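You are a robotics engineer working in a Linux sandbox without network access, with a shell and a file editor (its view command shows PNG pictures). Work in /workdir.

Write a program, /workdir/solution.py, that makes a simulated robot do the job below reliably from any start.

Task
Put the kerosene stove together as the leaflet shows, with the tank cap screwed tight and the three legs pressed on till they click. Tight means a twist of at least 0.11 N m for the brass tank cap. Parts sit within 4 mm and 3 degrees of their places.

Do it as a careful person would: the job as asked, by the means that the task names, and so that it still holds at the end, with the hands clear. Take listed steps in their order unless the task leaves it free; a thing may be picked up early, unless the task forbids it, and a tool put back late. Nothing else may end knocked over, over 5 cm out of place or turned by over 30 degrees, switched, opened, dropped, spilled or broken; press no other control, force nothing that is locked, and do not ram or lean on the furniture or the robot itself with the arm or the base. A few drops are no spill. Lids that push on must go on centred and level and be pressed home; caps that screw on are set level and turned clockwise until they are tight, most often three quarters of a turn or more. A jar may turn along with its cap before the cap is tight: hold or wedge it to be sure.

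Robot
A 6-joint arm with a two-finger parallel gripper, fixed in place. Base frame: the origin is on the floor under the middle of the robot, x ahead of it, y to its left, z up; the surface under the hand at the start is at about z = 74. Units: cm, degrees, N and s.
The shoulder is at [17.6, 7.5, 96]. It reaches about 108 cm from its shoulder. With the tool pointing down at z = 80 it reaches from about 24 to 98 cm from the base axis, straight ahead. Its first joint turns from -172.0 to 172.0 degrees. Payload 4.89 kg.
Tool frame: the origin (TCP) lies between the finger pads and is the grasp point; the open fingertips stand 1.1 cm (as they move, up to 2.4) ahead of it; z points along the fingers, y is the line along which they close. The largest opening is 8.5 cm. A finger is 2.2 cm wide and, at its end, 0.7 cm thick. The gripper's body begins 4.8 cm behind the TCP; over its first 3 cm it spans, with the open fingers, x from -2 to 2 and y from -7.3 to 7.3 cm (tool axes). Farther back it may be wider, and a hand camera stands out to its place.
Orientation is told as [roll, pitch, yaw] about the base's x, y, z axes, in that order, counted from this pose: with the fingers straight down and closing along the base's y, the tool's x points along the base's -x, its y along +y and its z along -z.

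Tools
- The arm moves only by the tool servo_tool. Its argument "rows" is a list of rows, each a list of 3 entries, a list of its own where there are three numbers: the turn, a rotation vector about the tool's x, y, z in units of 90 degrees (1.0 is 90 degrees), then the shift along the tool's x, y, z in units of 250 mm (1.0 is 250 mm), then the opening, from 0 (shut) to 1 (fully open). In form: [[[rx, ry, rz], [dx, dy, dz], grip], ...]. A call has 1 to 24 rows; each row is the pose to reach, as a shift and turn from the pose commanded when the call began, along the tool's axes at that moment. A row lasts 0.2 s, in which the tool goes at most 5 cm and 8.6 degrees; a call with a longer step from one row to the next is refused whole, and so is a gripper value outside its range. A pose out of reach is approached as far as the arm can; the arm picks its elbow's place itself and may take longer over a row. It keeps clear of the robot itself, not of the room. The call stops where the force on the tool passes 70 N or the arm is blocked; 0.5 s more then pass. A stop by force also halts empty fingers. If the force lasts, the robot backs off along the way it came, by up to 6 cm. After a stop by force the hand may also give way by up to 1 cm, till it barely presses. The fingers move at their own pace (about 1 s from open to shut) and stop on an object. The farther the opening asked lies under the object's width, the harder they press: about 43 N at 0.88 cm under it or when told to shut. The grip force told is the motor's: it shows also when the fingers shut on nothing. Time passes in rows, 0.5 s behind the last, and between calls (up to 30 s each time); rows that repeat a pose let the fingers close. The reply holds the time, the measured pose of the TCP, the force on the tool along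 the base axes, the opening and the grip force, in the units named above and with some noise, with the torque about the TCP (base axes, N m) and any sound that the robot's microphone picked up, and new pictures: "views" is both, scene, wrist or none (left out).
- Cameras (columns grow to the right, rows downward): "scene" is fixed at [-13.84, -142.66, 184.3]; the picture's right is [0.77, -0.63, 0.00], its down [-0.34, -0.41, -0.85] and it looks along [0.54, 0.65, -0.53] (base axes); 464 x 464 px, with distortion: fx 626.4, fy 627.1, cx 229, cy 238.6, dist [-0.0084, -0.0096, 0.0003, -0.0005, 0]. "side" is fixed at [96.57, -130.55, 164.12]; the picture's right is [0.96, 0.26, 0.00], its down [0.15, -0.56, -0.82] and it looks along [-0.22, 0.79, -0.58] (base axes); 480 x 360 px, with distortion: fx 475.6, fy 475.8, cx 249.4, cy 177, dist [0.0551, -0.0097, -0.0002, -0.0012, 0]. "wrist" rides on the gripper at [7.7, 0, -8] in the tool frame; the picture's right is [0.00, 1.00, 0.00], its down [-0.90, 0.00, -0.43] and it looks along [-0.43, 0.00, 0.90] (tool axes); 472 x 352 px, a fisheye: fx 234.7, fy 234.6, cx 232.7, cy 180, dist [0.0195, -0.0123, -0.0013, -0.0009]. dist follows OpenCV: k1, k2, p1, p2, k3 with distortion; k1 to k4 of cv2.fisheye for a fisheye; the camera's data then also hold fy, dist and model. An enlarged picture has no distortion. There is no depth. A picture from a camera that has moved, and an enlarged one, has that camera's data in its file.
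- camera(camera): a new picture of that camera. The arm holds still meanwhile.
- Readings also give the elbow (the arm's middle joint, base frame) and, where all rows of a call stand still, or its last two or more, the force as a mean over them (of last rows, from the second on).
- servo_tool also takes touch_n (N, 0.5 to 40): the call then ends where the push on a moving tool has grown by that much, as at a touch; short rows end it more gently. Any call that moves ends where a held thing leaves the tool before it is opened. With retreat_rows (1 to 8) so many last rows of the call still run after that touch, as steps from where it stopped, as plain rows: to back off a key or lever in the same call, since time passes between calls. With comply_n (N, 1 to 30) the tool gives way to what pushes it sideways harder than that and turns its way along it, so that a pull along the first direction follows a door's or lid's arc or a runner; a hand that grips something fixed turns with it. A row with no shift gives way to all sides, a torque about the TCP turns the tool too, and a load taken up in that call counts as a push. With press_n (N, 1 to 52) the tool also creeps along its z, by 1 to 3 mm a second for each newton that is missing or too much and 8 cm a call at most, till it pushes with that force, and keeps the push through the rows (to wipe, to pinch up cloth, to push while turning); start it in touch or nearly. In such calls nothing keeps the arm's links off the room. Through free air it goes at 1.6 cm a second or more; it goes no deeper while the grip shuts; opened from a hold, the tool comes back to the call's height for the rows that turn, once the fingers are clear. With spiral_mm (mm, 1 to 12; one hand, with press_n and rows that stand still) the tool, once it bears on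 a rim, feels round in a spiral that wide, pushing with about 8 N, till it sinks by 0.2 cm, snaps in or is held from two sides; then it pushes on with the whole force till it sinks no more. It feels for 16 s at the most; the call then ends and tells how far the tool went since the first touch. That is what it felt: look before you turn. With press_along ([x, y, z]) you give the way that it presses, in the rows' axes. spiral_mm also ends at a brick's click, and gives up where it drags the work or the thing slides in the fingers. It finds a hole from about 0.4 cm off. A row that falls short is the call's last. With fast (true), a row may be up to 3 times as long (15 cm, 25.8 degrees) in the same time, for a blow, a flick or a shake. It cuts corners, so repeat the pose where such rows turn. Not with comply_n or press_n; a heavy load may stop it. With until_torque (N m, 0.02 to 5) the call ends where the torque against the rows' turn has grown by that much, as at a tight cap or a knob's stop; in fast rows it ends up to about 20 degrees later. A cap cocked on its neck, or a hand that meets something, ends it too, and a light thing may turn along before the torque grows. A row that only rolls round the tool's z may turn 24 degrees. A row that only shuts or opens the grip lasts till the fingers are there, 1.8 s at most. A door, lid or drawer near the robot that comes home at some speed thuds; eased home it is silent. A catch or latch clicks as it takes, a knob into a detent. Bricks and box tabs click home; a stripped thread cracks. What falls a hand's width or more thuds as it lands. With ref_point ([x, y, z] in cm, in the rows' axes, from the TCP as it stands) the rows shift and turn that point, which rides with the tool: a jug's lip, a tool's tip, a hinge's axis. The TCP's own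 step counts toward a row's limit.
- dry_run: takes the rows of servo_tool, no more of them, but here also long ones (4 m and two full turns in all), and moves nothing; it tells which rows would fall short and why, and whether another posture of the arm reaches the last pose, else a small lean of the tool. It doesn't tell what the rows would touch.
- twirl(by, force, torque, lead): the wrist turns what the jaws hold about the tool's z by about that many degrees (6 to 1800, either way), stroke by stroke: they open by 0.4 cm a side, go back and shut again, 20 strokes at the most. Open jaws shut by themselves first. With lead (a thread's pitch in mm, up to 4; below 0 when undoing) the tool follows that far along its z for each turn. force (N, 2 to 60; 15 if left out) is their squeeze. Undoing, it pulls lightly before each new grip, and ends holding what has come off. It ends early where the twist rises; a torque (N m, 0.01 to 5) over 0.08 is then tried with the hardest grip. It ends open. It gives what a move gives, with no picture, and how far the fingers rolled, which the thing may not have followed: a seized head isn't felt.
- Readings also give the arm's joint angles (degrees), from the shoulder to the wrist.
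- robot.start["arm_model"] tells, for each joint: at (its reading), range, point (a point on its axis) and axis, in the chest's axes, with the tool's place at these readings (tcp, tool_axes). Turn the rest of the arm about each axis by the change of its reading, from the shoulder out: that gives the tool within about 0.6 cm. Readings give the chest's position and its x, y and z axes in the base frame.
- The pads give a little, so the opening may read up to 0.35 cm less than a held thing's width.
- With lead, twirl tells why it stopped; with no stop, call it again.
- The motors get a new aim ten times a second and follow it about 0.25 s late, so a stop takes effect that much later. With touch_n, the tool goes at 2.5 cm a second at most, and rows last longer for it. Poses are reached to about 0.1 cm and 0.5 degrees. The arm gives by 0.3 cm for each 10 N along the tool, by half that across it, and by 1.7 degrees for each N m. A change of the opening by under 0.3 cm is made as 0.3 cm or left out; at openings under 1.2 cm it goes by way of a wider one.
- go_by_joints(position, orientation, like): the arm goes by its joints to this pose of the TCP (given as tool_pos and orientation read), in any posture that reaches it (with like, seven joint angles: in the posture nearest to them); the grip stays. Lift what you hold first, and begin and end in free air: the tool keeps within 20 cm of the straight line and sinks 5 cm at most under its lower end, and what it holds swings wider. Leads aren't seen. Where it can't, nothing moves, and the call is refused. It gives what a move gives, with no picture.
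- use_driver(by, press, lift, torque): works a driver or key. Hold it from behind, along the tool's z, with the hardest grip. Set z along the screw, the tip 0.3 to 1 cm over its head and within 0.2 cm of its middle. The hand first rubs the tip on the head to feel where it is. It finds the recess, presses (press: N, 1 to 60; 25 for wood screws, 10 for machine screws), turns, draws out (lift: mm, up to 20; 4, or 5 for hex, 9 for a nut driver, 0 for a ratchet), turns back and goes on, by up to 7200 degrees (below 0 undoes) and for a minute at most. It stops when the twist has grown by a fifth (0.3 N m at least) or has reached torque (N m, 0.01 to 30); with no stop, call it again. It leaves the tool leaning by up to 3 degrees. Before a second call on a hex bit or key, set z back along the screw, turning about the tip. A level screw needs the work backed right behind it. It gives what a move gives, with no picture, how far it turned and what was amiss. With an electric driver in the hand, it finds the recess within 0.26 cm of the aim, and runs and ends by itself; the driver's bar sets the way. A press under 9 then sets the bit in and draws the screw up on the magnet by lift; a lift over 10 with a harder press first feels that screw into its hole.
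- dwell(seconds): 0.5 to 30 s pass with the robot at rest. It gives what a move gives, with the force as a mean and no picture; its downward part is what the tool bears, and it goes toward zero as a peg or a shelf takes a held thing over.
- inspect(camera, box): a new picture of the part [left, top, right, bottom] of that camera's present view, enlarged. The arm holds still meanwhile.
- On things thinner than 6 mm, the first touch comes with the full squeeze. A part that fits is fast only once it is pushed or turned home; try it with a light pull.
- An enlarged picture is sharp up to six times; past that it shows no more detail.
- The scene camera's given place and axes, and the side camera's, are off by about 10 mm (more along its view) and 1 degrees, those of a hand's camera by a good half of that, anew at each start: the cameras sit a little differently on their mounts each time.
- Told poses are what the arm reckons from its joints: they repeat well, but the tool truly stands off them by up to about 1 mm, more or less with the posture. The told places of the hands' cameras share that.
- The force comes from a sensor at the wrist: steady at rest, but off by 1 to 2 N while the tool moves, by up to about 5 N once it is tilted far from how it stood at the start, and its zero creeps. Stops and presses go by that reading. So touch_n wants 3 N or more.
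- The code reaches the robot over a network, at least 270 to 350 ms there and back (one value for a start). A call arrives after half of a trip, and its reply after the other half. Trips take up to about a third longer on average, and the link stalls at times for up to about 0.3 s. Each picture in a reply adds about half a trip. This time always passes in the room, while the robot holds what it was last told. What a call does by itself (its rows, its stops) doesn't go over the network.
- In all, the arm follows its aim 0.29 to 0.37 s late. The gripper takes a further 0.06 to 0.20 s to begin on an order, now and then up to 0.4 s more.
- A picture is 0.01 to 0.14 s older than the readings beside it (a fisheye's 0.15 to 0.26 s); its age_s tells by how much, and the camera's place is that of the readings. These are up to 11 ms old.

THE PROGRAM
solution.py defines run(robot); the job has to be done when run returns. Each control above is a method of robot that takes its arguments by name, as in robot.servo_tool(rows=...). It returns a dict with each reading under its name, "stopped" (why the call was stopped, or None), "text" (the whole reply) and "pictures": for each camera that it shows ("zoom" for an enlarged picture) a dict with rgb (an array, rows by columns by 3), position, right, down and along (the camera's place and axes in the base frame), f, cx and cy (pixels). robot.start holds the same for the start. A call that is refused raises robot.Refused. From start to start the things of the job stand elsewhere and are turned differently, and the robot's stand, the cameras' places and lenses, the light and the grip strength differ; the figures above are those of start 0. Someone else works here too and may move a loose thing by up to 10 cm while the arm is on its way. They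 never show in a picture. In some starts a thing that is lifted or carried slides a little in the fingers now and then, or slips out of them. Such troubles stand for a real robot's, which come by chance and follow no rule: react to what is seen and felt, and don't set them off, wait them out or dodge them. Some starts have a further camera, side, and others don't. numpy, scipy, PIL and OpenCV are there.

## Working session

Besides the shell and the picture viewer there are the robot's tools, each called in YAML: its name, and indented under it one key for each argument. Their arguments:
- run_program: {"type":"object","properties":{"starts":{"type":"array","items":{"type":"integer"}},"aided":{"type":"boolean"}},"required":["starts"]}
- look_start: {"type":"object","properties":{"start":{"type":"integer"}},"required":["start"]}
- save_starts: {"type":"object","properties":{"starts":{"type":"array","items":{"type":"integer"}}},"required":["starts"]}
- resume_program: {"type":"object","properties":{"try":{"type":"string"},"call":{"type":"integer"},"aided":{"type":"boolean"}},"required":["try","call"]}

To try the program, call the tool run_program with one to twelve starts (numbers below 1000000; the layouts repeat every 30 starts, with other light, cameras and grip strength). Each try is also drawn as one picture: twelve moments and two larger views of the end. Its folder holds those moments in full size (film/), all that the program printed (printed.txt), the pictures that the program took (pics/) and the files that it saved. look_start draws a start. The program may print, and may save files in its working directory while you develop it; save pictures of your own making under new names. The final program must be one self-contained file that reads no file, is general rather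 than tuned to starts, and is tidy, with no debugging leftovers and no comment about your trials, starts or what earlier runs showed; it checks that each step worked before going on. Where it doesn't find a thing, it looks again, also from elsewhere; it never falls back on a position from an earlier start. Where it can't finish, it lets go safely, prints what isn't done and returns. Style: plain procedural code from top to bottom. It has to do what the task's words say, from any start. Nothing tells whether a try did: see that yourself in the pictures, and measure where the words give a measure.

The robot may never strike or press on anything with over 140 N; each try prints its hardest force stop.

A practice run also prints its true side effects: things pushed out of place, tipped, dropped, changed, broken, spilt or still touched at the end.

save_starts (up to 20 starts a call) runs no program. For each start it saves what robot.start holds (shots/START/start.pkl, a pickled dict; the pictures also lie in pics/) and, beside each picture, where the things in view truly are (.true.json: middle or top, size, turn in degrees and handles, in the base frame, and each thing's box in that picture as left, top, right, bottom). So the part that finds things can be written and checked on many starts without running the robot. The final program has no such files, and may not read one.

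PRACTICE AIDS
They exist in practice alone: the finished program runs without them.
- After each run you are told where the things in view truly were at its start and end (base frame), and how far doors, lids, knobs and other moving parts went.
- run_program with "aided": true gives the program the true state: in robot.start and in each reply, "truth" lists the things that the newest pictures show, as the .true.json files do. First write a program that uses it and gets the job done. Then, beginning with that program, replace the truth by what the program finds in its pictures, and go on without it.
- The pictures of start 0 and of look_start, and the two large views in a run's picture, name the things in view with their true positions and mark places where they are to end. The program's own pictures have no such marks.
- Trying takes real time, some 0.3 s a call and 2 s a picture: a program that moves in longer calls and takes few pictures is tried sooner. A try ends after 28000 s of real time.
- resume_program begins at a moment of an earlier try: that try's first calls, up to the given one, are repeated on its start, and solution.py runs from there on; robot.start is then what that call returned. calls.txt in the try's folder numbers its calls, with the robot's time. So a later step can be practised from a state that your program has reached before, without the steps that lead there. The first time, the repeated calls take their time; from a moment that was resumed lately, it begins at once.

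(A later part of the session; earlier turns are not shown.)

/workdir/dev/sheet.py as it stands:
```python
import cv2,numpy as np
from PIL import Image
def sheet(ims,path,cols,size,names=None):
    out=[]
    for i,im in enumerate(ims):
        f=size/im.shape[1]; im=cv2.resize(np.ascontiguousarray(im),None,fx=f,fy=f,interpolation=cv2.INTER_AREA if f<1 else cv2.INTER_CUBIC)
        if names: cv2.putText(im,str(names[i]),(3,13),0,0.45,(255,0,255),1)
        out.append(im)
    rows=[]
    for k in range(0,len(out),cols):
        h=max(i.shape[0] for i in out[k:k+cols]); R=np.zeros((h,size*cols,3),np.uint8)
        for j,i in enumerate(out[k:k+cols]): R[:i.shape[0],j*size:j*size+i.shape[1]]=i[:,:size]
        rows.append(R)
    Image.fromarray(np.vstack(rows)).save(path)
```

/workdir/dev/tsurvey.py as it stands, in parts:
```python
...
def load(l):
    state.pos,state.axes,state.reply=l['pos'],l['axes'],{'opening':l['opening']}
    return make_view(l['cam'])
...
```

```bash
cd /workdir/runs; F="fit best_fit\|is_in_place\|_stove\|best_match\|likely_poses\|  carry"; echo == 13; sed -n '/INJECT/,$p' 030_start13/trace.txt | grep -v "$F" | cut -c1-200 | head -26; echo == 16;  sed -n '/INJECT/,$p' 030_start16/trace.txt | grep -v "$F\|confirm\|set_opening" | cut -c1-200 | head -28;  for s in 17 20; do echo == $s; sed -n '/INJECT pan/,$p' 030_start$s/trace.txt | grep -v "$F" | cut -c1-200 | head -15; done
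```

```text
== 13
 239.0 ## INJECT spreader f=0.52 height 12.3 from tank 13.4
 239.0 ## Again: the spreader left the fingers.
 259.8 examine ['spreader'] -> ('spreader', array([ 55.69, -18.43,  75.31]), 162, 0.66, 'err [-0.31  0.16 -0.83] true tilt 180')
 267.9 choose_grasp ['spreader'] -> (array([-1.13,  0.77, -0.2 ]), array([-32.16, -10.21, -16.24,   0.  ]), 4.0, 162)
 279.7   fit confirm spreader+0 v[39] s=0.14 pos=[ 55.5  -18.47  75.31] d=[-0.19 -0.05  0.  ] tilt=161.7 yaw=-178.2 err [-0.5   0.11 -0.83] true tilt 180 
 282.1 ## Again: the spreader is no longer where it was seen.
 303.6 examine ['spreader'] -> ('spreader', array([ 55.  , -18.01,  75.43]), 180, 0.45, 'err [-0.7   0.39 -0.77] true tilt 180')
 310.9 examine ['spreader'] -> ('spreader', array([60.86, -8.41, 76.74]), 80, 0.0, 'err [6.2  9.67 1.84] true tilt 180')
 319.3 choose_grasp ['spreader'] -> (array([-0.17,  1.26, -0.57]), array([-81.59,  44.52,   6.58,  -0.  ]), 4.0, 180)
 334.5   fit confirm spreader+0 v[49] s=0.48 pos=[ 55.36 -18.36  75.43] d=[ 0.36 -0.35  0.  ] tilt=180.0 yaw=-179.1 err [-0.34  0.04 -0.77] true tilt 180 
 338.2   move pick_up p=[55.55, -19.86, 76.27] o=[-0.2, 45.0, -81.7] F=[-0.3, 0.7, -1.1] w=4.06  stopped in row 10: the force on the tool changed by as much 
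 338.2   fit confirm spreader+0 v[50] s=0.01 pos=[ 55.4  -18.41  75.43] d=[ 0.03 -0.05  0.  ] tilt=180.0 yaw=-179.1 err [ 0.2  -3.01 -0.87] true tilt 157 
 340.6 ## Again: the spreader is no longer where it was seen.
 364.2 examine ['spreader'] -> ('spreader', array([ 54.65, -15.15,  75.43]), 180, 0.36, 'err [-0.55  0.25 -0.87] true tilt 157')
 371.5 examine ['spreader'] -> ('spreader', array([62.25, -8.87, 77.67]), 90, 0.0, 'err [6.07 7.01 2.47] true tilt 157')
 415.2 examine ['spreader'] -> ('spreader', array([ 54.95, -14.73,  75.43]), 180, 0.34, 'err [-0.25  0.67 -0.87] true tilt 157')
 424.0 examine ['spreader'] -> ('spreader', array([51.61, 48.41, 76.74]), 76, 0.51, 'err [-3.59 64.87  1.81] true tilt 157')
 424.0 choose_grasp ['spreader'] -> (array([-0.49,  0.48,  3.56]), array([ 79.27, -53.73,  -6.88,   0.  ]), 4.0, 76)
 427.1   move travel p=[51.45, 50.59, 94.98] o=[1.5, 12.1, 104.0] F=[0.7, 1.0, 0.2] w=4.06  stopped in row 5: the arm was blocked (hand on something out
 428.4   move travel p=[51.43, 50.55, 94.94] o=[1.6, 12.2, 104.1] F=[0.5, 1.0, 0.6] w=4.06  stopped in row 2: the arm was blocked (hand on something out
 428.4 ## Again: the arm was stopped on its way.
 448.9 examine ['spreader'] -> ('spreader', array([64.03, 48.57, 76.46]), 78, 0.5, 'err [ 8.82 65.05  1.49] true tilt 157')
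 456.3 examine ['spreader'] -> ('spreader', array([55.3 , 48.43, 76.92]), 77, 0.5, 'err [ 0.09 64.9   1.97] true tilt 157')
 463.9 examine ['spreader'] -> ('spreader', array([69.9 , 49.75, 76.57]), 104, 0.48, 'err [14.7  64.09  1.1 ] true tilt 157')
 463.9 choose_grasp ['spreader'] -> (array([-1.07,  0.22,  3.48]), array([ 81.83, -41.02, -10.18,   0.  ]), 4.0, 78)
 467.1   move travel p=[67.9, 50.97, 95.06] o=[-2.0, 11.4, 96.2] F=[0.8, 1.0, 0.0] w=3.98  stopped in row 5: the arm was blocked (hand on something out
== 16
  96.4 ## INJECT cap f=0.92 height 9.7 from tank 13.6
  96.4 ## Again: the cap left the fingers.
 117.3 examine ['cap'] -> ('cap', array([58.53, -6.93, 75.48]), 180, 0.72, 'err [ 0.03 -0.03 -0.07] true tilt 180')
 125.8 choose_grasp ['cap'] -> (array([ 1.03,  0.59, -1.06]), array([-14.96, -11.62, -43.47,   0.  ]), 5.0, 180)
 146.3   fit measure_held cap+0 v[24] s=0.62 pos=[58.27 -6.79 78.49] d=[-0.22  0.13  0.05] tilt=179.4 yaw=2.8 err [-0.24  0.11  0.04] true tilt 180 
 146.3   fit measure_held cap+0 v[24] s=0.66 pos=[58.39 -6.72 78.38] d=[-0.1   0.19 -0.06] tilt=174.5 yaw=-57.7 err [-0.18  0.2  -0.07] true tilt 180 
 146.3 ## Again: the cap does not sit square in the fingers.
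 155.9   move lower_till_touch p=[56.1, -24.24, 76.58] o=[-0.2, 44.4, -30.8] F=[0.5, 0.8, -1.4] w=2.88  stopped in row 12: the force on the tool changed by as much 
 160.4 put_on_table [] -> cap
 168.0 examine ['cap'] -> ('cap', array([ 53.78, -23.24,  75.43]), 90, 0.6, 'err [ 0.03 -0.02 -0.07] true tilt 90')
 175.9 choose_grasp ['cap'] -> (array([1.46, 0.83, 1.62]), array([-29.79,   0.  ,   0.  ,  -0.  ]), 5.0, 90)
 194.8   fit measure_held cap+0 v[31] s=0.43 pos=[ 53.88 -23.11  78.5 ] d=[0.03 0.08 0.01] tilt=91.0 yaw=120.8 err [0.04 0.02 0.08] true tilt 89 
 194.8   fit measure_held cap+0 v[31] s=0.42 pos=[ 53.91 -23.12  78.47] d=[ 0.05  0.07 -0.01] tilt=92.0 yaw=121.1 err [0.06 0.01 0.05] true tilt 89 
 194.8 ## Again: the cap does not sit square in the fingers.
 201.3   move lower_till_touch p=[55.11, -23.7, 77.14] o=[-0.3, -0.9, -30.4] F=[-0.5, -0.3, -0.4] w=2.84  stopped in row 13: the force on the tool changed by as much 
 205.9 put_on_table [] -> cap
 212.6 examine ['cap'] -> ('cap', array([ 53.71, -23.  ,  75.43]), 90, 0.6, 'err [-0.04  0.02 -0.07] true tilt 90')
 212.6 choose_grasp ['cap'] -> (array([1.46, 0.83, 1.62]), array([-29.97,   0.  ,   0.  ,  -0.  ]), 5.0, 90)
 231.8   fit measure_held cap+0 v[36] s=0.42 pos=[ 53.79 -22.96  78.48] d=[0.05 0.07 0.1 ] tilt=90.9 yaw=120.3 err [0.04 0.06 0.07] true tilt 89 
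 231.8   fit measure_held cap+0 v[36] s=0.43 pos=[ 53.82 -22.98  78.46] d=[0.08 0.06 0.07] tilt=91.8 yaw=120.2 err [0.06 0.05 0.03] true tilt 89 
 231.8 ## Again: the cap does not sit square in the fingers.
 238.5   move lower_till_touch p=[55.2, -23.7, 77.1] o=[-0.2, -0.9, -30.0] F=[-0.4, -0.2, 0.1] w=2.81  stopped in row 13: the force on the tool changed by as much 
 243.0 put_on_table [] -> cap
 249.7 examine ['cap'] -> ('cap', array([ 53.79, -23.01,  75.43]), 90, 0.61, 'err [ 0.03  0.   -0.07] true tilt 90')
 249.7 choose_grasp ['cap'] -> (array([1.46, 0.83, 1.62]), array([-30.96,   0.  ,   0.  ,  -0.  ]), 5.0, 90)
 268.8   fit measure_held cap+0 v[41] s=0.43 pos=[ 53.89 -22.91  78.45] d=[0.09 0.05 0.03] tilt=91.6 yaw=119.3 err [0.03 0.   0.03] true tilt 88 
 268.8   fit measure_held cap+0 v[41] s=0.43 pos=[ 53.93 -22.94  78.41] d=[ 0.14  0.03 -0.01] tilt=93.2 yaw=119.2 err [ 0.07 -0.02 -0.03] true tilt 88 
 268.8 ## Again: the cap does not sit square in the fingers.
== 17
 750.2 ## INJECT pan support f=1.00 height 23.5 from tank 2.6
 750.2 ## Again: the pan support left the fingers.
 771.8 examine ['pan support'] -> ('pan support', array([ 77.41, -19.07,  74.  ]), 0, 0.0, 'err [-1.69 -0.57 -3.  ] true tilt 0')
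 821.6 examine ['pan support'] -> ('pan support', array([ 79.93, -25.56,  76.42]), 4, 0.58, 'err [ 0.73 -7.07 -0.58] true tilt 0')
 821.6 choose_grasp ['pan support'] -> (array([0. , 0. , 2.9]), array([-26.77,   0.3 ,  -3.5 ,   0.  ]), 4.5, 4)
 834.6   fit confirm pan support+0 v[126] s=0.44 pos=[ 79.99 -25.54  76.42] d=[0.05 0.02 0.  ] tilt=3.5 yaw=19.4 err [ 0.79 -7.05 -0.58] true tilt 0 
 838.4   fit confirm pan support+0 v[127] s=0.36 pos=[ 80.01 -25.5   76.42] d=[0.03 0.04 0.  ] tilt=3.5 yaw=18.7 err [ 0.81 -7.01 -0.58] true tilt 0 
 841.0   move set_opening p=[79.88, -25.59, 79.29] o=[1.8, -2.9, -25.8] F=[-0.2, -0.3, 0.0] w=0.0  None
 843.0   move set_opening p=[79.88, -25.59, 79.29] o=[1.8, -2.9, -25.8] F=[-0.7, -0.8, -0.1] w=4.53  None
 844.8 ## Again: the fingers did not close on the pan support.
 866.5 examine ['pan support'] -> ('pan support', array([ 79.87, -25.56,  76.47]), 4, 0.55, 'err [ 0.66 -7.05 -0.53] true tilt 0')
 875.7 choose_grasp ['pan support'] -> (array([0. , 0. , 2.9]), array([-26.68,  -0.27,  -3.7 ,   0.  ]), 4.5, 4)
 887.7   fit confirm pan support+0 v[135] s=0.41 pos=[ 79.92 -25.56  76.47] d=[ 0.05 -0.    0.  ] tilt=3.7 yaw=-163.0 err [ 0.72 -7.05 -0.53] true tilt 0 
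 891.3   fit confirm pan support+0 v[136] s=0.30 pos=[ 80.01 -25.5   76.47] d=[0.09 0.06 0.  ] tilt=3.7 yaw=-161.5 err [ 0.81 -7.   -0.53] true tilt 0 
 894.4   move set_opening p=[79.74, -25.49, 79.37] o=[1.3, -3.7, -28.2] F=[-0.2, -0.8, 0.0] w=0.0  None
== 20
 776.8 ## INJECT pan support f=0.89 height 23.5 from tank 7.3
 776.8 ## Again: the pan support left the fingers.
 798.1 examine ['pan support'] -> ('pan support', array([ 82.04, -26.88,  76.33]), 7, 0.58, 'err [ 2.85 -3.44 -0.68] true tilt 0')
 798.1 choose_grasp ['pan support'] -> (array([0. , 0. , 2.9]), array([-54.87,  -1.59,  -6.68,   0.  ]), 4.5, 7)
 811.9   fit confirm pan support+0 v[119] s=0.31 pos=[ 81.94 -26.78  76.33] d=[-0.1  0.1  0. ] tilt=6.9 yaw=-101.8 err [ 2.76 -3.33 -0.68] true tilt 0 
 815.5   fit confirm pan support+0 v[120] s=0.27 pos=[ 81.68 -26.49  76.33] d=[-0.27  0.29  0.  ] tilt=6.9 yaw=-102.8 err [ 2.49 -3.03 -0.68] true tilt 0 
 817.8 ## Again: the pan support is no longer where it was seen.
 840.0 examine ['pan support'] -> ('pan support', array([ 82.11, -26.85,  76.6 ]), 2, 0.56, 'err [ 3.07 -3.4  -0.4 ] true tilt 0')
 849.6 choose_grasp ['pan support'] -> (array([0. , 0. , 2.9]), array([-54.4 ,  -2.08,  -1.25,   0.  ]), 4.5, 2)
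 862.1   fit confirm pan support+0 v[128] s=0.47 pos=[ 82.15 -26.88  76.6 ] d=[ 0.04 -0.03  0.  ] tilt=2.4 yaw=-9.1 err [ 3.12 -3.43 -0.4 ] true tilt 0 
 865.7   fit confirm pan support+0 v[129] s=0.33 pos=[ 82.19 -26.88  76.6 ] d=[0.04 0.01 0.  ] tilt=2.4 yaw=-8.2 err [ 3.15 -3.42 -0.4 ] true tilt 0 
 868.3   move set_opening p=[82.09, -26.8, 79.52] o=[-0.2, -2.3, -54.2] F=[0.8, -0.1, 0.5] w=0.0  None
 870.5   move set_opening p=[82.09, -26.8, 79.52] o=[-0.2, -2.3, -54.2] F=[0.4, -0.1, 0.6] w=4.52  None
 872.3 ## Again: the fingers did not close on the pan support.
 894.2 examine ['pan support'] -> ('pan support', array([ 82.1 , -26.85,  76.56]), 2, 0.56, 'err [ 3.05 -3.4  -0.44] true tilt 0')
```

```bash
cd /workdir/dev; python3 - <<'E'
import pickle,sys
from sheet import sheet
ims=[];names=[]
for r,idx in (('030_start17',(109,110,111,112,124,126,127,128)),('030_start20',(112,113,114,115,117,119,120,121)),('030_start13',(34,35,36,39,49,50,54,55))):
    L=pickle.load(open(f'/workdir/runs/{r}/log.pkl','rb'))
    for i in idx: ims.append(L[i]['cam']['rgb']); names.append(f"{r[-2:]} {i} {L[i]['time']:.0f} {L[i]['tag']}")
sheet(ims,'/workdir/dev/t.png',4,380,names)
E
```

```text
(no output)
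```

View /workdir/dev/t.png

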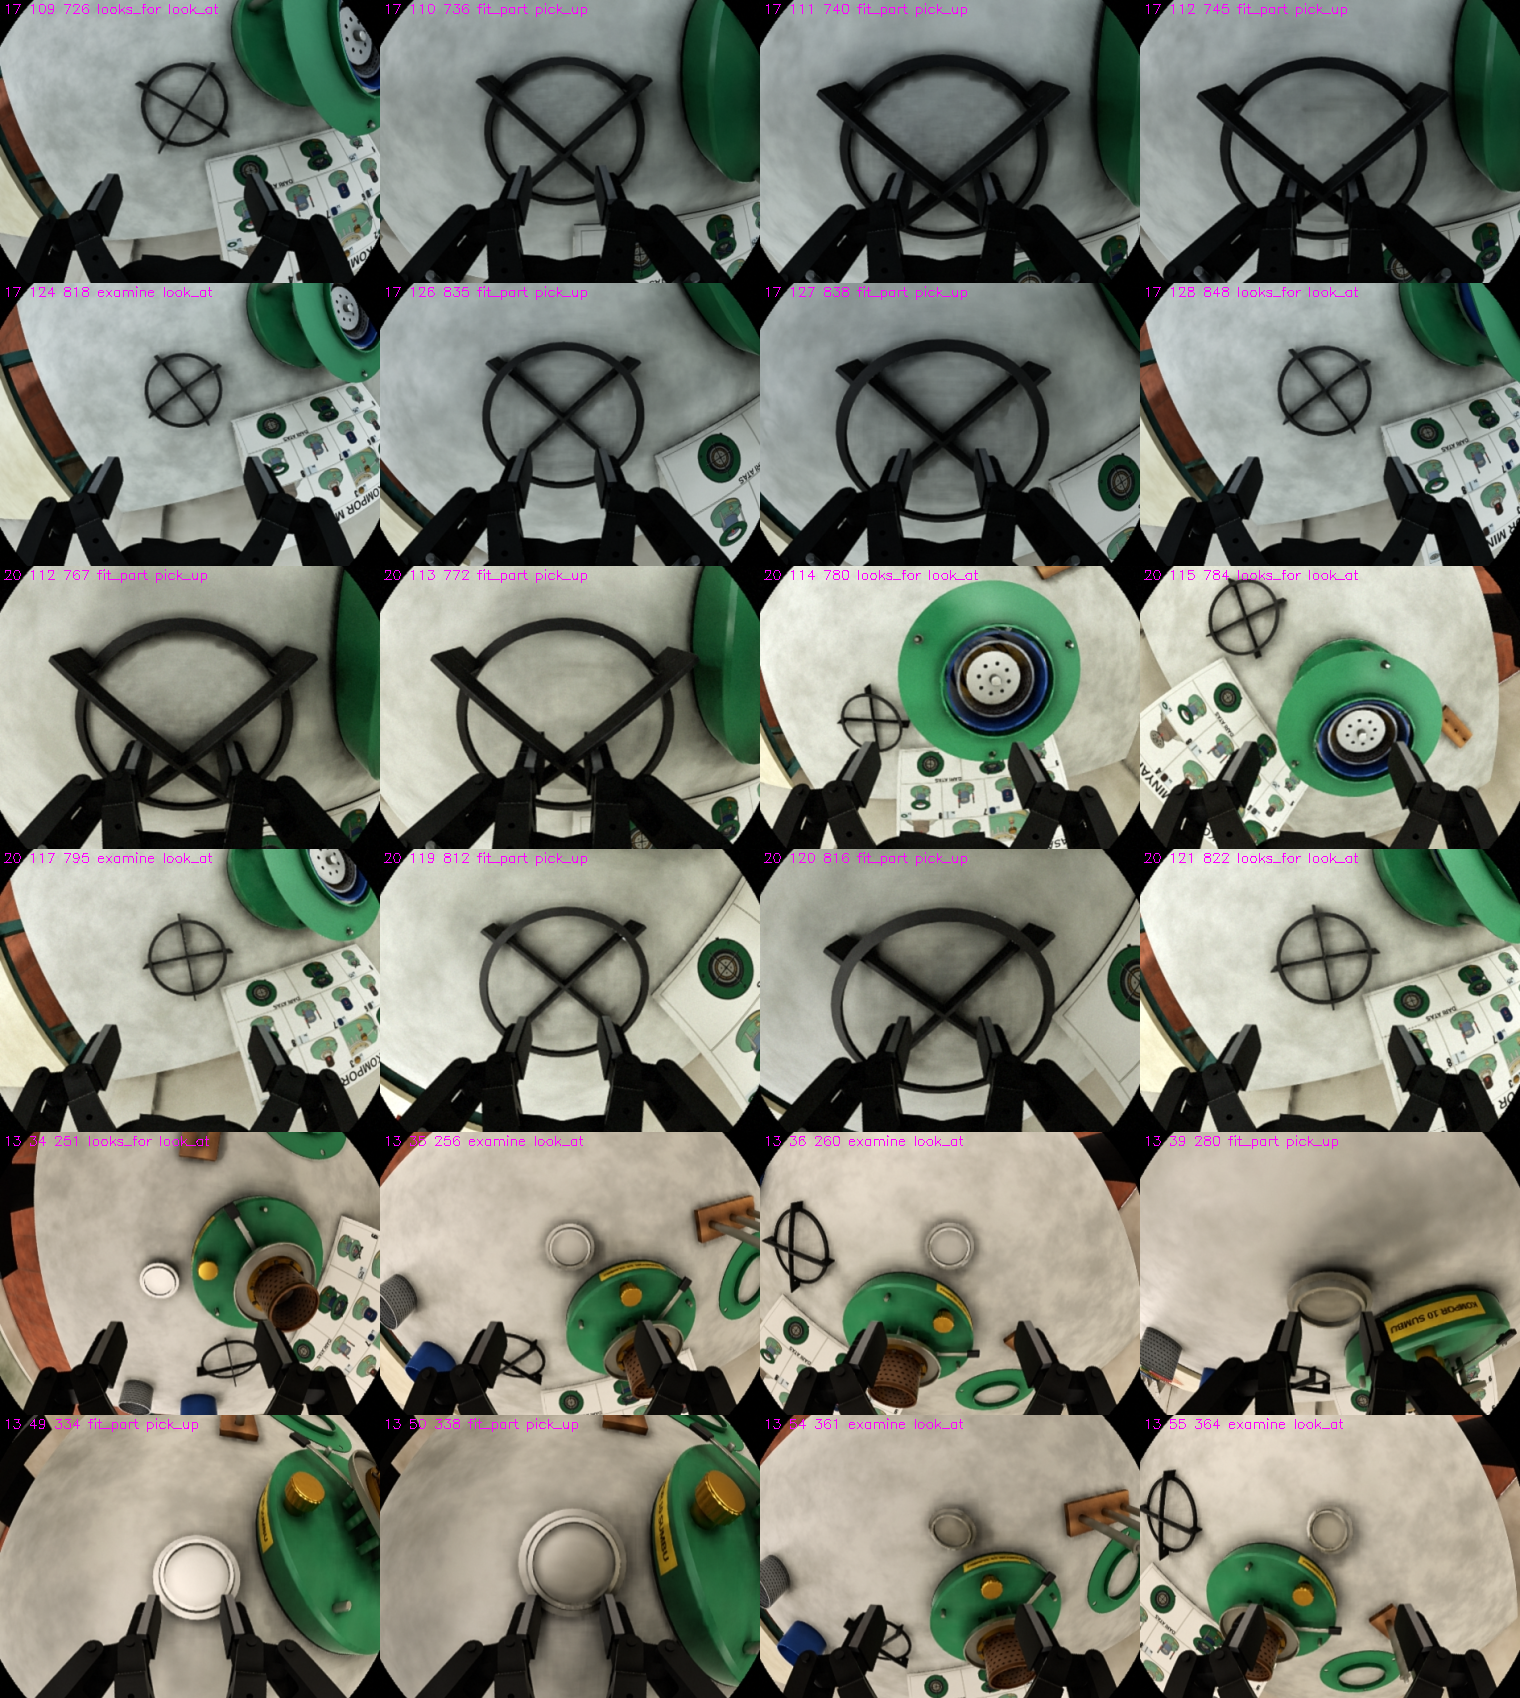

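```bash
cd /workdir; ls; ls dev; wc -l dev/core.py; sed -n 1,420p dev/core.py
```

```text
dev
pics
runs
shots
solution.py
start0
a1.py
all_scene.png
all_side.png
all_wrist.png
an.py
chk.py
col.py
core.py
core_021.py
core_023.py
core_024.py
core_025a.py
core_030.py
dl.py
drop1.py
e1.py
e10.py
e11.py
e2.py
e3.py
e4.py
e5.py
e6.py
e7.py
e8.py
e9.py
ed.py
fall.py
geo.py
he25.npy
he25b.npy
inject.py
lay.py
lib0.py
lib1.py
m1.py
m2.py
m3.py
m4.py
m5.py
mk.sh
o.txt
o0.txt
o1.txt
ov.py
ov2.py
ovl.py
p1.py
r1.py
sh.py
sheet.py
st1.py
summ.py
summ.txt
summ2.py
t.png
t1.png
t2.png
tc.py
tf.py
tf2.py
tf3.py
ts.py
tsurvey.py
tt.py
tv.py
v.py
v1.py
v2.py
wrap.py
1497 dev/core.py
"""Puts the kerosene stove together, guided by the wrist camera and by touch.

Each part has a model of tubes, boxes and painted circles. Parts are found by colour and outline, and their poses are
measured by fitting the model's edges to the picture: on the table, in the fingers and on the stove.
Lengths are in cm, angles in degrees. A part's origin is the middle of its foot.
"""
from types import SimpleNamespace as Record

import cv2
import numpy as np
from scipy import ndimage
from scipy.spatial.transform import Rotation

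TABLE = 74.0
TABLE_MIDDLE, TABLE_REACH = np.array([70.0, -5.0, TABLE]), (41, 75)
UP = np.array([0.0, 0.0, 1.0])
FINGERS_DOWN = np.diag([-1.0, 1.0, -1.0])
SHOULDER = np.array([6.0, 0.0, 96.0])
FULL_OPENING = 8.5
LONGEST_STRETCH = 80.3
OFFSETS = np.arange(-20, 20.1, 0.5)
LEGS = ['leg 1', 'leg 2', 'leg 3']
SLEEVES = ['narrow sleeve', 'wide sleeve', 'jacket']
ORDER = ['cap', 'narrow sleeve', 'spreader', 'wide sleeve', 'jacket', *LEGS, 'top ring', 'pan support']

state = Record()


class Retry(Exception):
    """The present step went wrong and has to begin again."""


class Unfinished(Exception):
    """The job cannot go on."""


# ---------------------------------------------------------------- geometry

def rot(vector):
    return Rotation.from_rotvec(vector, degrees=True).as_matrix()


def rotvec(matrix):
    return Rotation.from_matrix(matrix).as_rotvec(degrees=True)


def spin(angle):
    return rot([0, 0, angle])


def heading(angle):
    return np.array([np.cos(np.radians(angle)), np.sin(np.radians(angle)), 0])


def wrap(angle, period=360):
    return (angle + period / 2) % period - period / 2


def length(vector):
    return float(np.linalg.norm(vector))


def bearing(point):
    return np.degrees(np.arctan2(point[1] - SHOULDER[1], point[0] - SHOULDER[0]))


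def lean_of(direction, upright=UP):
    """The rotation vector that takes upright to direction."""
    axis = np.cross(upright, direction)
    return axis * np.degrees(np.arctan2(length(axis), upright @ direction)) / max(length(axis), 1e-9)


def yaw_of(axes):
    return np.degrees(np.arctan2(axes[1, 0] - axes[0, 1], axes[0, 0] + axes[1, 1]))


def tilt_of(thing):
    return length(lean_of(thing.axes[:, 2]))


def around(radius, angles):
    return [tuple(radius * heading(angle)[:2]) for angle in angles]


def circle(radius, z, x=0, y=0):
    """Points on a level circle, and their outward directions."""
    count = int(min(10 + 22 * radius, 120))
    angles = (np.arange(count) + 0.5) * 2 * np.pi / count
    outward = np.c_[np.cos(angles), np.sin(angles), np.zeros(count)]
    return [x, y, z] + radius * outward, outward


# ---------------------------------------------------------------- models of the parts

def model(tubes=(), marks=(), boxes=(), bulk=(), **facts):
    """tubes and bulk: (inner, outer, low, high[, x, y]); marks: (radius, z[, x, y]); boxes: (middle, half sizes).

    Edge points carry their tangent and the normals of the two faces that meet there.
    """
    tubes, bulk = (np.array([(*tube, 0, 0)[:6] for tube in some]).reshape(-1, 6) for some in (tubes, [*tubes, *bulk]))
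    edges = []
    for inner, outer, low, high, x, y in tubes:
        for radius, side in [(outer, 1), (inner, -1)] if inner else [(outer, 1)]:
            points, outward = circle(radius, low, x, y)
            tangents = np.cross(UP, outward)
            edges.append((points, tangents, side * outward, -UP))
            edges.append((points + (high - low) * UP, tangents, -UP if inner else outward, UP))
    for mark in marks:
        points, outward = circle(*mark)
        edges.append((points, np.cross(UP, outward), UP, -UP))
    for middle, half in boxes:
        for axis in range(3):
            along, a, b = np.roll(np.diag(half), axis, 0)
            steps = np.linspace(-0.95, 0.95, int(5 * along.sum()) + 1)[:, None]
            for p, q in ((a, b), (a, -b), (-a, b), (-a, -b)):
                edges.append((middle + p + q + steps * along, along / along.sum(), p, q))
    return Record(tubes=tubes, bulk=bulk, edges=np.hstack([np.broadcast_arrays(*edge) for edge in edges]),
                  height=bulk[:, 3].max(), radius=(bulk[:, 1] + np.hypot(*bulk[:, 4:].T)).max(), **facts)


STUDS = around(10.8, (0, 120, 240))
NECK = around(10.4, [190])[0]
PEGS = [(x, 0, 1.4) for x in (-5.8, 0, 5.8)]

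# period: the turn after which a part looks the same (0 if round). skin: circles (radius, z) that show its colour.
# rims: circles that show as edges from afar.
MODELS = {
    'tank': model(
        tubes=[(0, 12.48, 0, 4.5), (0, 6.83, 9.45, 10.2), (0, 1.0, 5, 7.3, *NECK)],
        marks=[(3.89, 10.15), (2.96, 10.2), (0.75, 7.65, *NECK)] + [(0.28, 6.55, *p) for p in STUDS]
        + [(0.28, 10.4, *p) for p in around(4.2, range(18, 360, 36))],
        bulk=[(0, 2, 5, 8, *radius * heading(145)[:2]) for radius in (7, 9.5, 12)],
        period=360, colour='green', skin=[(10, 5), (11.7, 4)], rims=[(6.83, 10.2), (3.89, 10.2), (2.96, 10.2)]),
    'cap': model(
        tubes=[(0, 1.44, 0.05, 1.48)], marks=[(1.03, 0.05)],
        period=0, colour='brass', skin=[(0.4, 1.4), (1, 0.8)], rims=[(1.44, 1.4), (1.44, 0)]),
    'narrow sleeve': model(
        tubes=[(3.27, 3.58, 0, 6.6)],
        period=0, colour='brown', skin=[(3.4, 6.6), (3.4, 3)], rims=[(3.58, 6.6), (3.27, 6.6)]),
    'spreader': model(
        tubes=[(0, 3.67, 0.63, 0.8), (0, 0.68, 0.8, 2.05)],
        marks=[(0.26, 0.8, *p) for p in around(2.13, range(0, 360, 45))], bulk=[(0, 3, 0, 0.63)],
        period=45, colour='speck', skin=[(2.13, 0.8)], rims=[(3.67, 0.7)]),
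    'wide sleeve': model(
        tubes=[(4.77, 5.08, 0, 8.2)],
        period=0, colour='grey', skin=[(4.9, 6), (4.9, 2)], rims=[(4.77, 8.2), (5, 0)]),
    'jacket': model(
        tubes=[(5.97, 6.28, 0, 9.8)],
        period=0, colour='blue', skin=[(6.1, 9), (6.1, 3)], rims=[(6.28, 9.8), (6.1, 0)]),
    'board': model(
        boxes=[([0, 0, 0.68], [8.48, 2.98, 0.68])], bulk=[(0, 3.6, 0, 1.4, x, 0) for x in (-6, -2, 2, 6)],
        period=180, colour='wood', skin=[(1.2, 1.3), (2.5, 1.3), (5, 1.3), (8, 1.3)], rims=[]),
    'leg': model(
        tubes=[(0, 0.725, 0, 12.87), (0, 0.92, 12.87, 13.17), (0, 0.39, 13.17, 14.2)],
        period=0, colour=None, skin=[], rims=[]),
    'top ring': model(
        tubes=[(7.03, 12.2, 0, 0.3), (6.78, 7.03, 0, 1.7)], marks=[(0.565, 0.15, *p) for p in STUDS],
        period=120, colour='green', skin=[(8, 0.3), (11.5, 0.3)], rims=[(12.2, 0.3), (6.78, 0)]),
    'pan support': model(
        tubes=[(7.26, 7.95, 0, 0.53)], boxes=[([0, 0, 2.5], [9.3, 0.16, 0.66]), ([0, 0, 2.5], [0.16, 9.3, 0.66])],
        bulk=[(0, 9.3, 0, 3.2)],
        period=90, colour='black', skin=[(7.6, 0.4)], rims=[(7.95, 0.5), (7.26, 0)]),
}

# Lowest and highest (brightness, red / green, blue / green) with the table top taken as white,
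# and the share of a part's skin that usually shows the colour.
COLOURS = {
    'green': ((0.1, 0, 0.3), (1.2, 0.7, 0.95), 0.85),
    'blue': ((0.05, 0, 1.3), (1.2, 1.1, 9), 0.85),
    'brass': ((0.25, 0.9, 0), (2, 1.8, 0.52), 0.85),
    'wood': ((0.25, 1.28, 0.48), (1, 1.8, 0.8), 0.4),
    'brown': ((0.05, 1.1, 0.5), (0.8, 1.9, 0.95), 0.85),
    'grey': ((0.1, 0.88, 0.88), (0.8, 1.08, 1.17), 0.75),
    'speck': ((0, 0.8, 0.8), (0.8, 1.15, 1.25), 0.25),
    'black': ((0, 0.8, 0.65), (0.45, 1.25, 1.2), 0.8),
    'steel': ((0.1, 0.85, 0.85), (3, 1.12, 1.2), 0.8),
    'table': ((0.4, 0.9, 0.85), (3, 1.1, 1.15), 1),
}


def handling(wall, tip, width, approach, release, seat, lead, slack):
    """wall: radius of the wall that is pinched (0: gripped across the middle); tip: fingertips' height over the foot;
    width, approach, release: openings; seat: the foot's height over the table when fitted; lead: the height over the
    seat from which the part is lined up; slack: the height over the seat under which it has found its way in.
    """
    return Record(wall=wall, tip=tip, width=width, approach=approach, release=release, seat=seat, lead=lead, slack=slack)


HANDLING = {
    'cap': handling(0, 0.32, 2.88, 5.0, 5.0, 6.85, 3.5, 0.4),
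    'narrow sleeve': handling(0, 3.0, 7.16, 8.5, 8.5, 9.4, 2.5, 0.4),
    'spreader': handling(0, 1.03, 1.35, 4.0, 3.5, 15.4, 2.5, 0.4),
    'wide sleeve': handling(4.94, 6.85, 0.35, 2.4, 1.6, 9.4, 2.5, 0.4),
    'jacket': handling(6.14, 8.35, 0.35, 2.4, 1.6, 9.4, 2.5, 0.4),
    'leg': handling(0, 8.7, 1.6, 4.0, 4.0, 5.1, 4.5, 0.7),
    'top ring': handling(6.85, 0.55, 0.3, 1.8, 1.4, 18.2, 2.5, 0.8),
    'pan support': handling(0, 0.6, 2.69, 4.5, 4.0, 18.5, 2.5, 0.4),
}


def new_thing(name, pos, axes=np.eye(3)):
    kind = name.rstrip(' 123')
    return Record(name=name, kind=kind, model=MODELS[kind], handling=HANDLING.get(kind),
                  pos=np.array(pos, float), axes=axes, fitted=name == 'tank')


def others(name):
    return [thing for thing in state.things.values() if thing.name != name]


def stove():
    return [thing for thing in state.things.values() if thing.fitted]


def corners_of(thing):
    """Points that span the room a thing takes."""
    rings = [circle(outer, z, x, y)[0][::3] for _, outer, low, high, x, y in thing.model.bulk for z in (low, high)]
    return thing.pos + np.vstack(rings) @ thing.axes.T


def middle_of(thing):
    return thing.pos + thing.axes[:, 2] * thing.model.bulk[0, 2:4].mean()


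def pillars(thing):
    """Upright cylinders (x, y, radius, bottom, top) that cover a thing."""
    _, outer, low, high, x, y = thing.model.bulk.T
    middles = thing.pos + np.c_[x, y, (low + high) / 2] @ thing.axes.T
    slant = length(thing.axes[:2, 2])
    half = abs(thing.axes[2, 2]) * (high - low) / 2 + slant * outer
    return np.c_[middles[:, :2], outer + slant * (high - low) / 2, middles[:, 2] - half, middles[:, 2] + half]


def shift_things(things, shift, turn=np.eye(3), pivot=np.zeros(3)):
    for thing in things:
        thing.pos, thing.axes = pivot + turn @ (thing.pos - pivot) + shift, turn @ thing.axes


def variant(thing, shift=0, turn=np.eye(3)):
    """A copy of a thing, turned about its middle and shifted."""
    copy = new_thing(thing.name, thing.pos, thing.axes)
    shift_things([copy], shift, turn, middle_of(thing))
    return copy


def upended(thing):
    return variant(thing, turn=rot(180 * thing.axes[:, 0]))


def settled(thing, tilt):
    """A copy of a thing that rests on the table with this tilt."""
    lean = lean_of(thing.axes[:, 2] + 1e-5 * thing.axes[:, 0])
    copy = variant(thing, turn=rot(lean * (tilt / length(lean) - 1)))
    return variant(copy, (TABLE - corners_of(copy)[:, 2].min()) * UP)


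# ---------------------------------------------------------------- pictures

def make_view(picture):
    left, _, right = np.linalg.svd(np.array([picture['right'], picture['down'], picture['along']]).T)
    return Record(image=cv2.GaussianBlur(picture['rgb'].astype(np.float32), (0, 0), 0.7),
                  place=np.array(picture['position'], float), axes=left @ right,
                  focal=np.array([picture['f'], picture.get('fy', picture['f'])]),
                  middle=np.array([picture['cx'], picture['cy']]),
                  fisheye=picture['dist'] if picture.get('model') == 'fisheye' else None,
                  hand_pos=state.pos, hand_axes=state.axes, opening=state.reply['opening'], tints={})


def eye_of(view):
    """The camera's place, corrected by how it was found to sit on its mount."""
    return view.place + view.axes @ state.mount[:3]


def project(view, points):
    local = (points - eye_of(view)) @ (view.axes @ rot(state.mount[3:]))
    if view.fisheye is None:
        scale = 1 / np.maximum(local[..., 2], 0.5)
    else:
        off_axis = np.hypot(local[..., 0], local[..., 1]) + 1e-9
        angle = np.minimum(np.arctan2(off_axis, local[..., 2]), 1.3)
        scale = angle * np.polyval([*view.fisheye[::-1], 1], angle ** 2) / off_axis
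    return local[..., :2] * scale[..., None] * view.focal + view.middle


def sample(image, pixels):
    """The image's values at a list or a grid of pixels; zero outside it."""
    values = cv2.remap(image, pixels.astype(np.float32).reshape(len(pixels), -1, 2), None, cv2.INTER_LINEAR)
    return values.reshape(pixels.shape[:-1] + image.shape[2:])


def fingertip(opening):
    """How far the fingertips stand ahead of the TCP."""
    return 2.43 - 1.29 * (opening / FULL_OPENING) ** 2


def cover(mask, view, points):
    pixels = np.clip(project(view, points), -3000, 3000).round().astype(np.int32)
    cv2.fillConvexPoly(mask, cv2.convexHull(pixels), 0)


def clear_mask(view):
    """One where the picture shows the room, zero on the gripper and outside the lens."""
    mask = np.ones(view.image.shape[:2], np.uint8)
    if view.fisheye is not None:
        mask = cv2.circle(0 * mask, [int(c) for c in view.middle], int(1.03 * view.focal[0]), 1, -1)
    gap, tip = view.opening / 2, fingertip(view.opening)
    finger = 1.1, [(gap + 0.1, tip - 0.2), (gap + 0.7, tip - 0.2), (gap + 0.1, tip - 5), (gap + 2, tip - 5)]
    linkage = 1.5, [(gap + 0.5, tip - 4.8), (gap + 2.8, tip - 4.6), (7.3, -6), (7.3, -9), (gap / 3 + 0.6, -7)]
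    palm = 3.6, [(0, -6.3), (5, -6.3), (0, -10), (5, -10)]
    for side in (1, -1):
        for depth, profile in (finger, linkage, palm):
            points = np.array([(x, side * y, z) for y, z in profile for x in (-depth, depth)])
            cover(mask, view, view.hand_pos + points @ view.hand_axes.T)
    return cv2.erode(mask, np.ones((5, 5), np.uint8), borderValue=0)


def hidden(points, eye, thing, margin):
    """Which points lie behind the thing's tubes, grown by margin. A thing's own points take a margin below zero."""
    start, end = (points - thing.pos) @ thing.axes, (eye - thing.pos) @ thing.axes
    ray = (end - start)[:, None]
    inner, outer, low, high = thing.model.tubes[:, :4].T
    flat = start[:, None, :2] - thing.model.tubes[:, 4:]
    levels = (np.array([low - margin, high + margin])[:, None] - start[:, 2:]) / (ray[..., 2] + 1e-9)
    first, last = np.clip(np.sort(levels, 0), 0, 1)
    nearest = np.clip(-(flat * ray[..., :2]).sum(2) / ((ray[..., :2] ** 2).sum(2) + 1e-9), first, last)
    radii = np.linalg.norm(flat + np.array([nearest, first, last])[..., None] * ray[..., :2], axis=3)
    crossed = (last > first) & (radii[0] < outer + margin) & (radii.max(0) > inner - margin)
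    sunk_in = (first == 0) & (radii[1] < outer + margin) & (radii[1] > inner - margin)
    return (crossed & ~(sunk_in & (margin < 0))).any(1)


def in_sight(points, view, mask, things):
    """Which points are covered neither by the gripper nor by these things."""
    seen = sample(mask, project(view, points)) > 0
    for other in things:
        seen &= ~hidden(points, eye_of(view), other, 0.1)
    return seen


def tint(view, colour):
    """One where the picture has this colour. A speck is a small dark spot on a bright ground."""
    if colour not in view.tints:
        pixels = view.image[::4, ::4].reshape(-1, 3)
        pale = pixels[(pixels.min(1) > 0.65 * pixels.max(1)) & (pixels.max(1) > 70)]
        rgb = view.image / (np.median(pale, 0) if len(pale) > 50 else 170) + 0.02
        brightness = rgb.mean(2)
        if colour == 'speck':
            ground = cv2.morphologyEx(brightness, cv2.MORPH_CLOSE, np.ones((11, 11)))
            brightness = np.where(ground > 0.55, brightness / ground, 1)
        traits = np.dstack([brightness, rgb[..., 0] / rgb[..., 1], rgb[..., 2] / rgb[..., 1]])
        low, high, _ = COLOURS[colour]
        view.tints[colour] = ((traits >= low) & (traits <= high)).all(2).astype(np.float32)
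    return view.tints[colour]


# ---------------------------------------------------------------- fitting models to pictures

def outline(thing, view, mask):
    """The visible edge points of a thing, and their tangents."""
    eye = (eye_of(view) - thing.pos) @ thing.axes
    points, tangents, face, other_face = thing.model.edges
    on_contour = (face * (eye - points)).sum(1) * (other_face * (eye - points)).sum(1) < 0
    points, tangents = [points[on_contour]], [tangents[on_contour]]
    for _, outer, low, high, x, y in thing.model.tubes:
        dx, dy = eye[:2] - (x, y)
        if np.hypot(dx, dy) > 1.05 * outer and high - low > 0.9:
            heights = np.arange(low + 0.2, high - 0.1, 0.3)[:, None]
            for side in (1, -1):
                angle = np.arctan2(dy, dx) + side * np.arccos(outer / np.hypot(dx, dy))
                points.append([x + outer * np.cos(angle), y + outer * np.sin(angle), 0] + heights * UP)
                tangents.append(np.ones_like(heights) * UP)
    points, tangents = thing.pos + np.vstack(points) @ thing.axes.T, np.vstack(tangents) @ thing.axes.T
    seen = in_sight(points, view, mask, others(thing.name)) & ~hidden(points, eye_of(view), thing, -0.03)
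    return points[seen], tangents[seen]


def evidence(things, view):
    """Looks across the things' outlines for edges in the picture.

    For each outline point: its place, the pixels it moves across the outline per cm of shift, and for each of OFFSETS
    the strength and the exact offset of the edge that lies there.
    """
    mask = clear_mask(view)
    points, tangents = (np.vstack(part) for part in zip(*(outline(thing, view, mask) for thing in things)))
    if not len(points):
        return points, points, np.zeros((0, len(OFFSETS))), np.zeros((0, len(OFFSETS)))
    pixels = project(view, points)
    along = project(view, points + 0.01 * tangents) - pixels
    along /= np.linalg.norm(along, axis=1, keepdims=True) + 1e-12
    across = along[:, ::-1] * [1, -1]
    pull = np.stack([100 * ((project(view, points + 0.01 * unit) - pixels) * across).sum(1) for unit in np.eye(3)], 1)
    line = pixels[:, None] + OFFSETS[:, None] * across[:, None]
    a, b, c, d = (sample(view.image, line + 0.72 * (i * across + j * along)[:, None]) for i in (1, -1) for j in (1, -1))
    step, drift = np.linalg.norm(a + b - c - d, axis=2) / 2, np.linalg.norm(a - b + c - d, axis=2) / 2
    contrast = step / ((a + b + c + d).mean(2) / 4 + 40)
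    before, after = np.roll(step, 1, 1), np.roll(step, -1, 1)
    peak = (step > before) & (step >= after) & (sample(mask, line) > 0) & (np.abs(OFFSETS) < OFFSETS[-1])
    strength = peak * contrast ** 2 / (contrast ** 2 + 0.12 ** 2) * (step ** 2 / (step ** 2 + drift ** 2 + 1e-6)) ** 3
    where = OFFSETS + peak * 0.25 * (before - after) / np.minimum(before + after - 2 * step, -1e-6)
    return points, pull, strength, where


def blurred(table, width):
    bell = np.exp(-0.5 * (OFFSETS[np.abs(OFFSETS) < 3 * width] / width) ** 2)
    return ndimage.correlate1d(table, bell, axis=1, mode='constant')


def support(things, views):
    """The share of the things' visible outline that lies on edges in the pictures."""
    strength = np.vstack([evidence(things, view)[2] for view in views])
    return float(np.minimum(strength @ np.exp(-0.5 * OFFSETS ** 2), 1).sum() / (len(strength) + 5))


def fit(things, views, spread, pivot=None, frame=np.eye(3), mount_spread=(0,) * 6):
    """Moves the things as one body till their outlines lie on the pictures' edges, and returns their support.

    spread tells how far off they may be: three shifts and three turns about pivot, in the axes of frame.
    mount_spread tells the same for the camera on its mount. Many guesses are refined at once and the best is kept.
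    """
    spread = np.r_[spread, mount_spread].astype(float)
```

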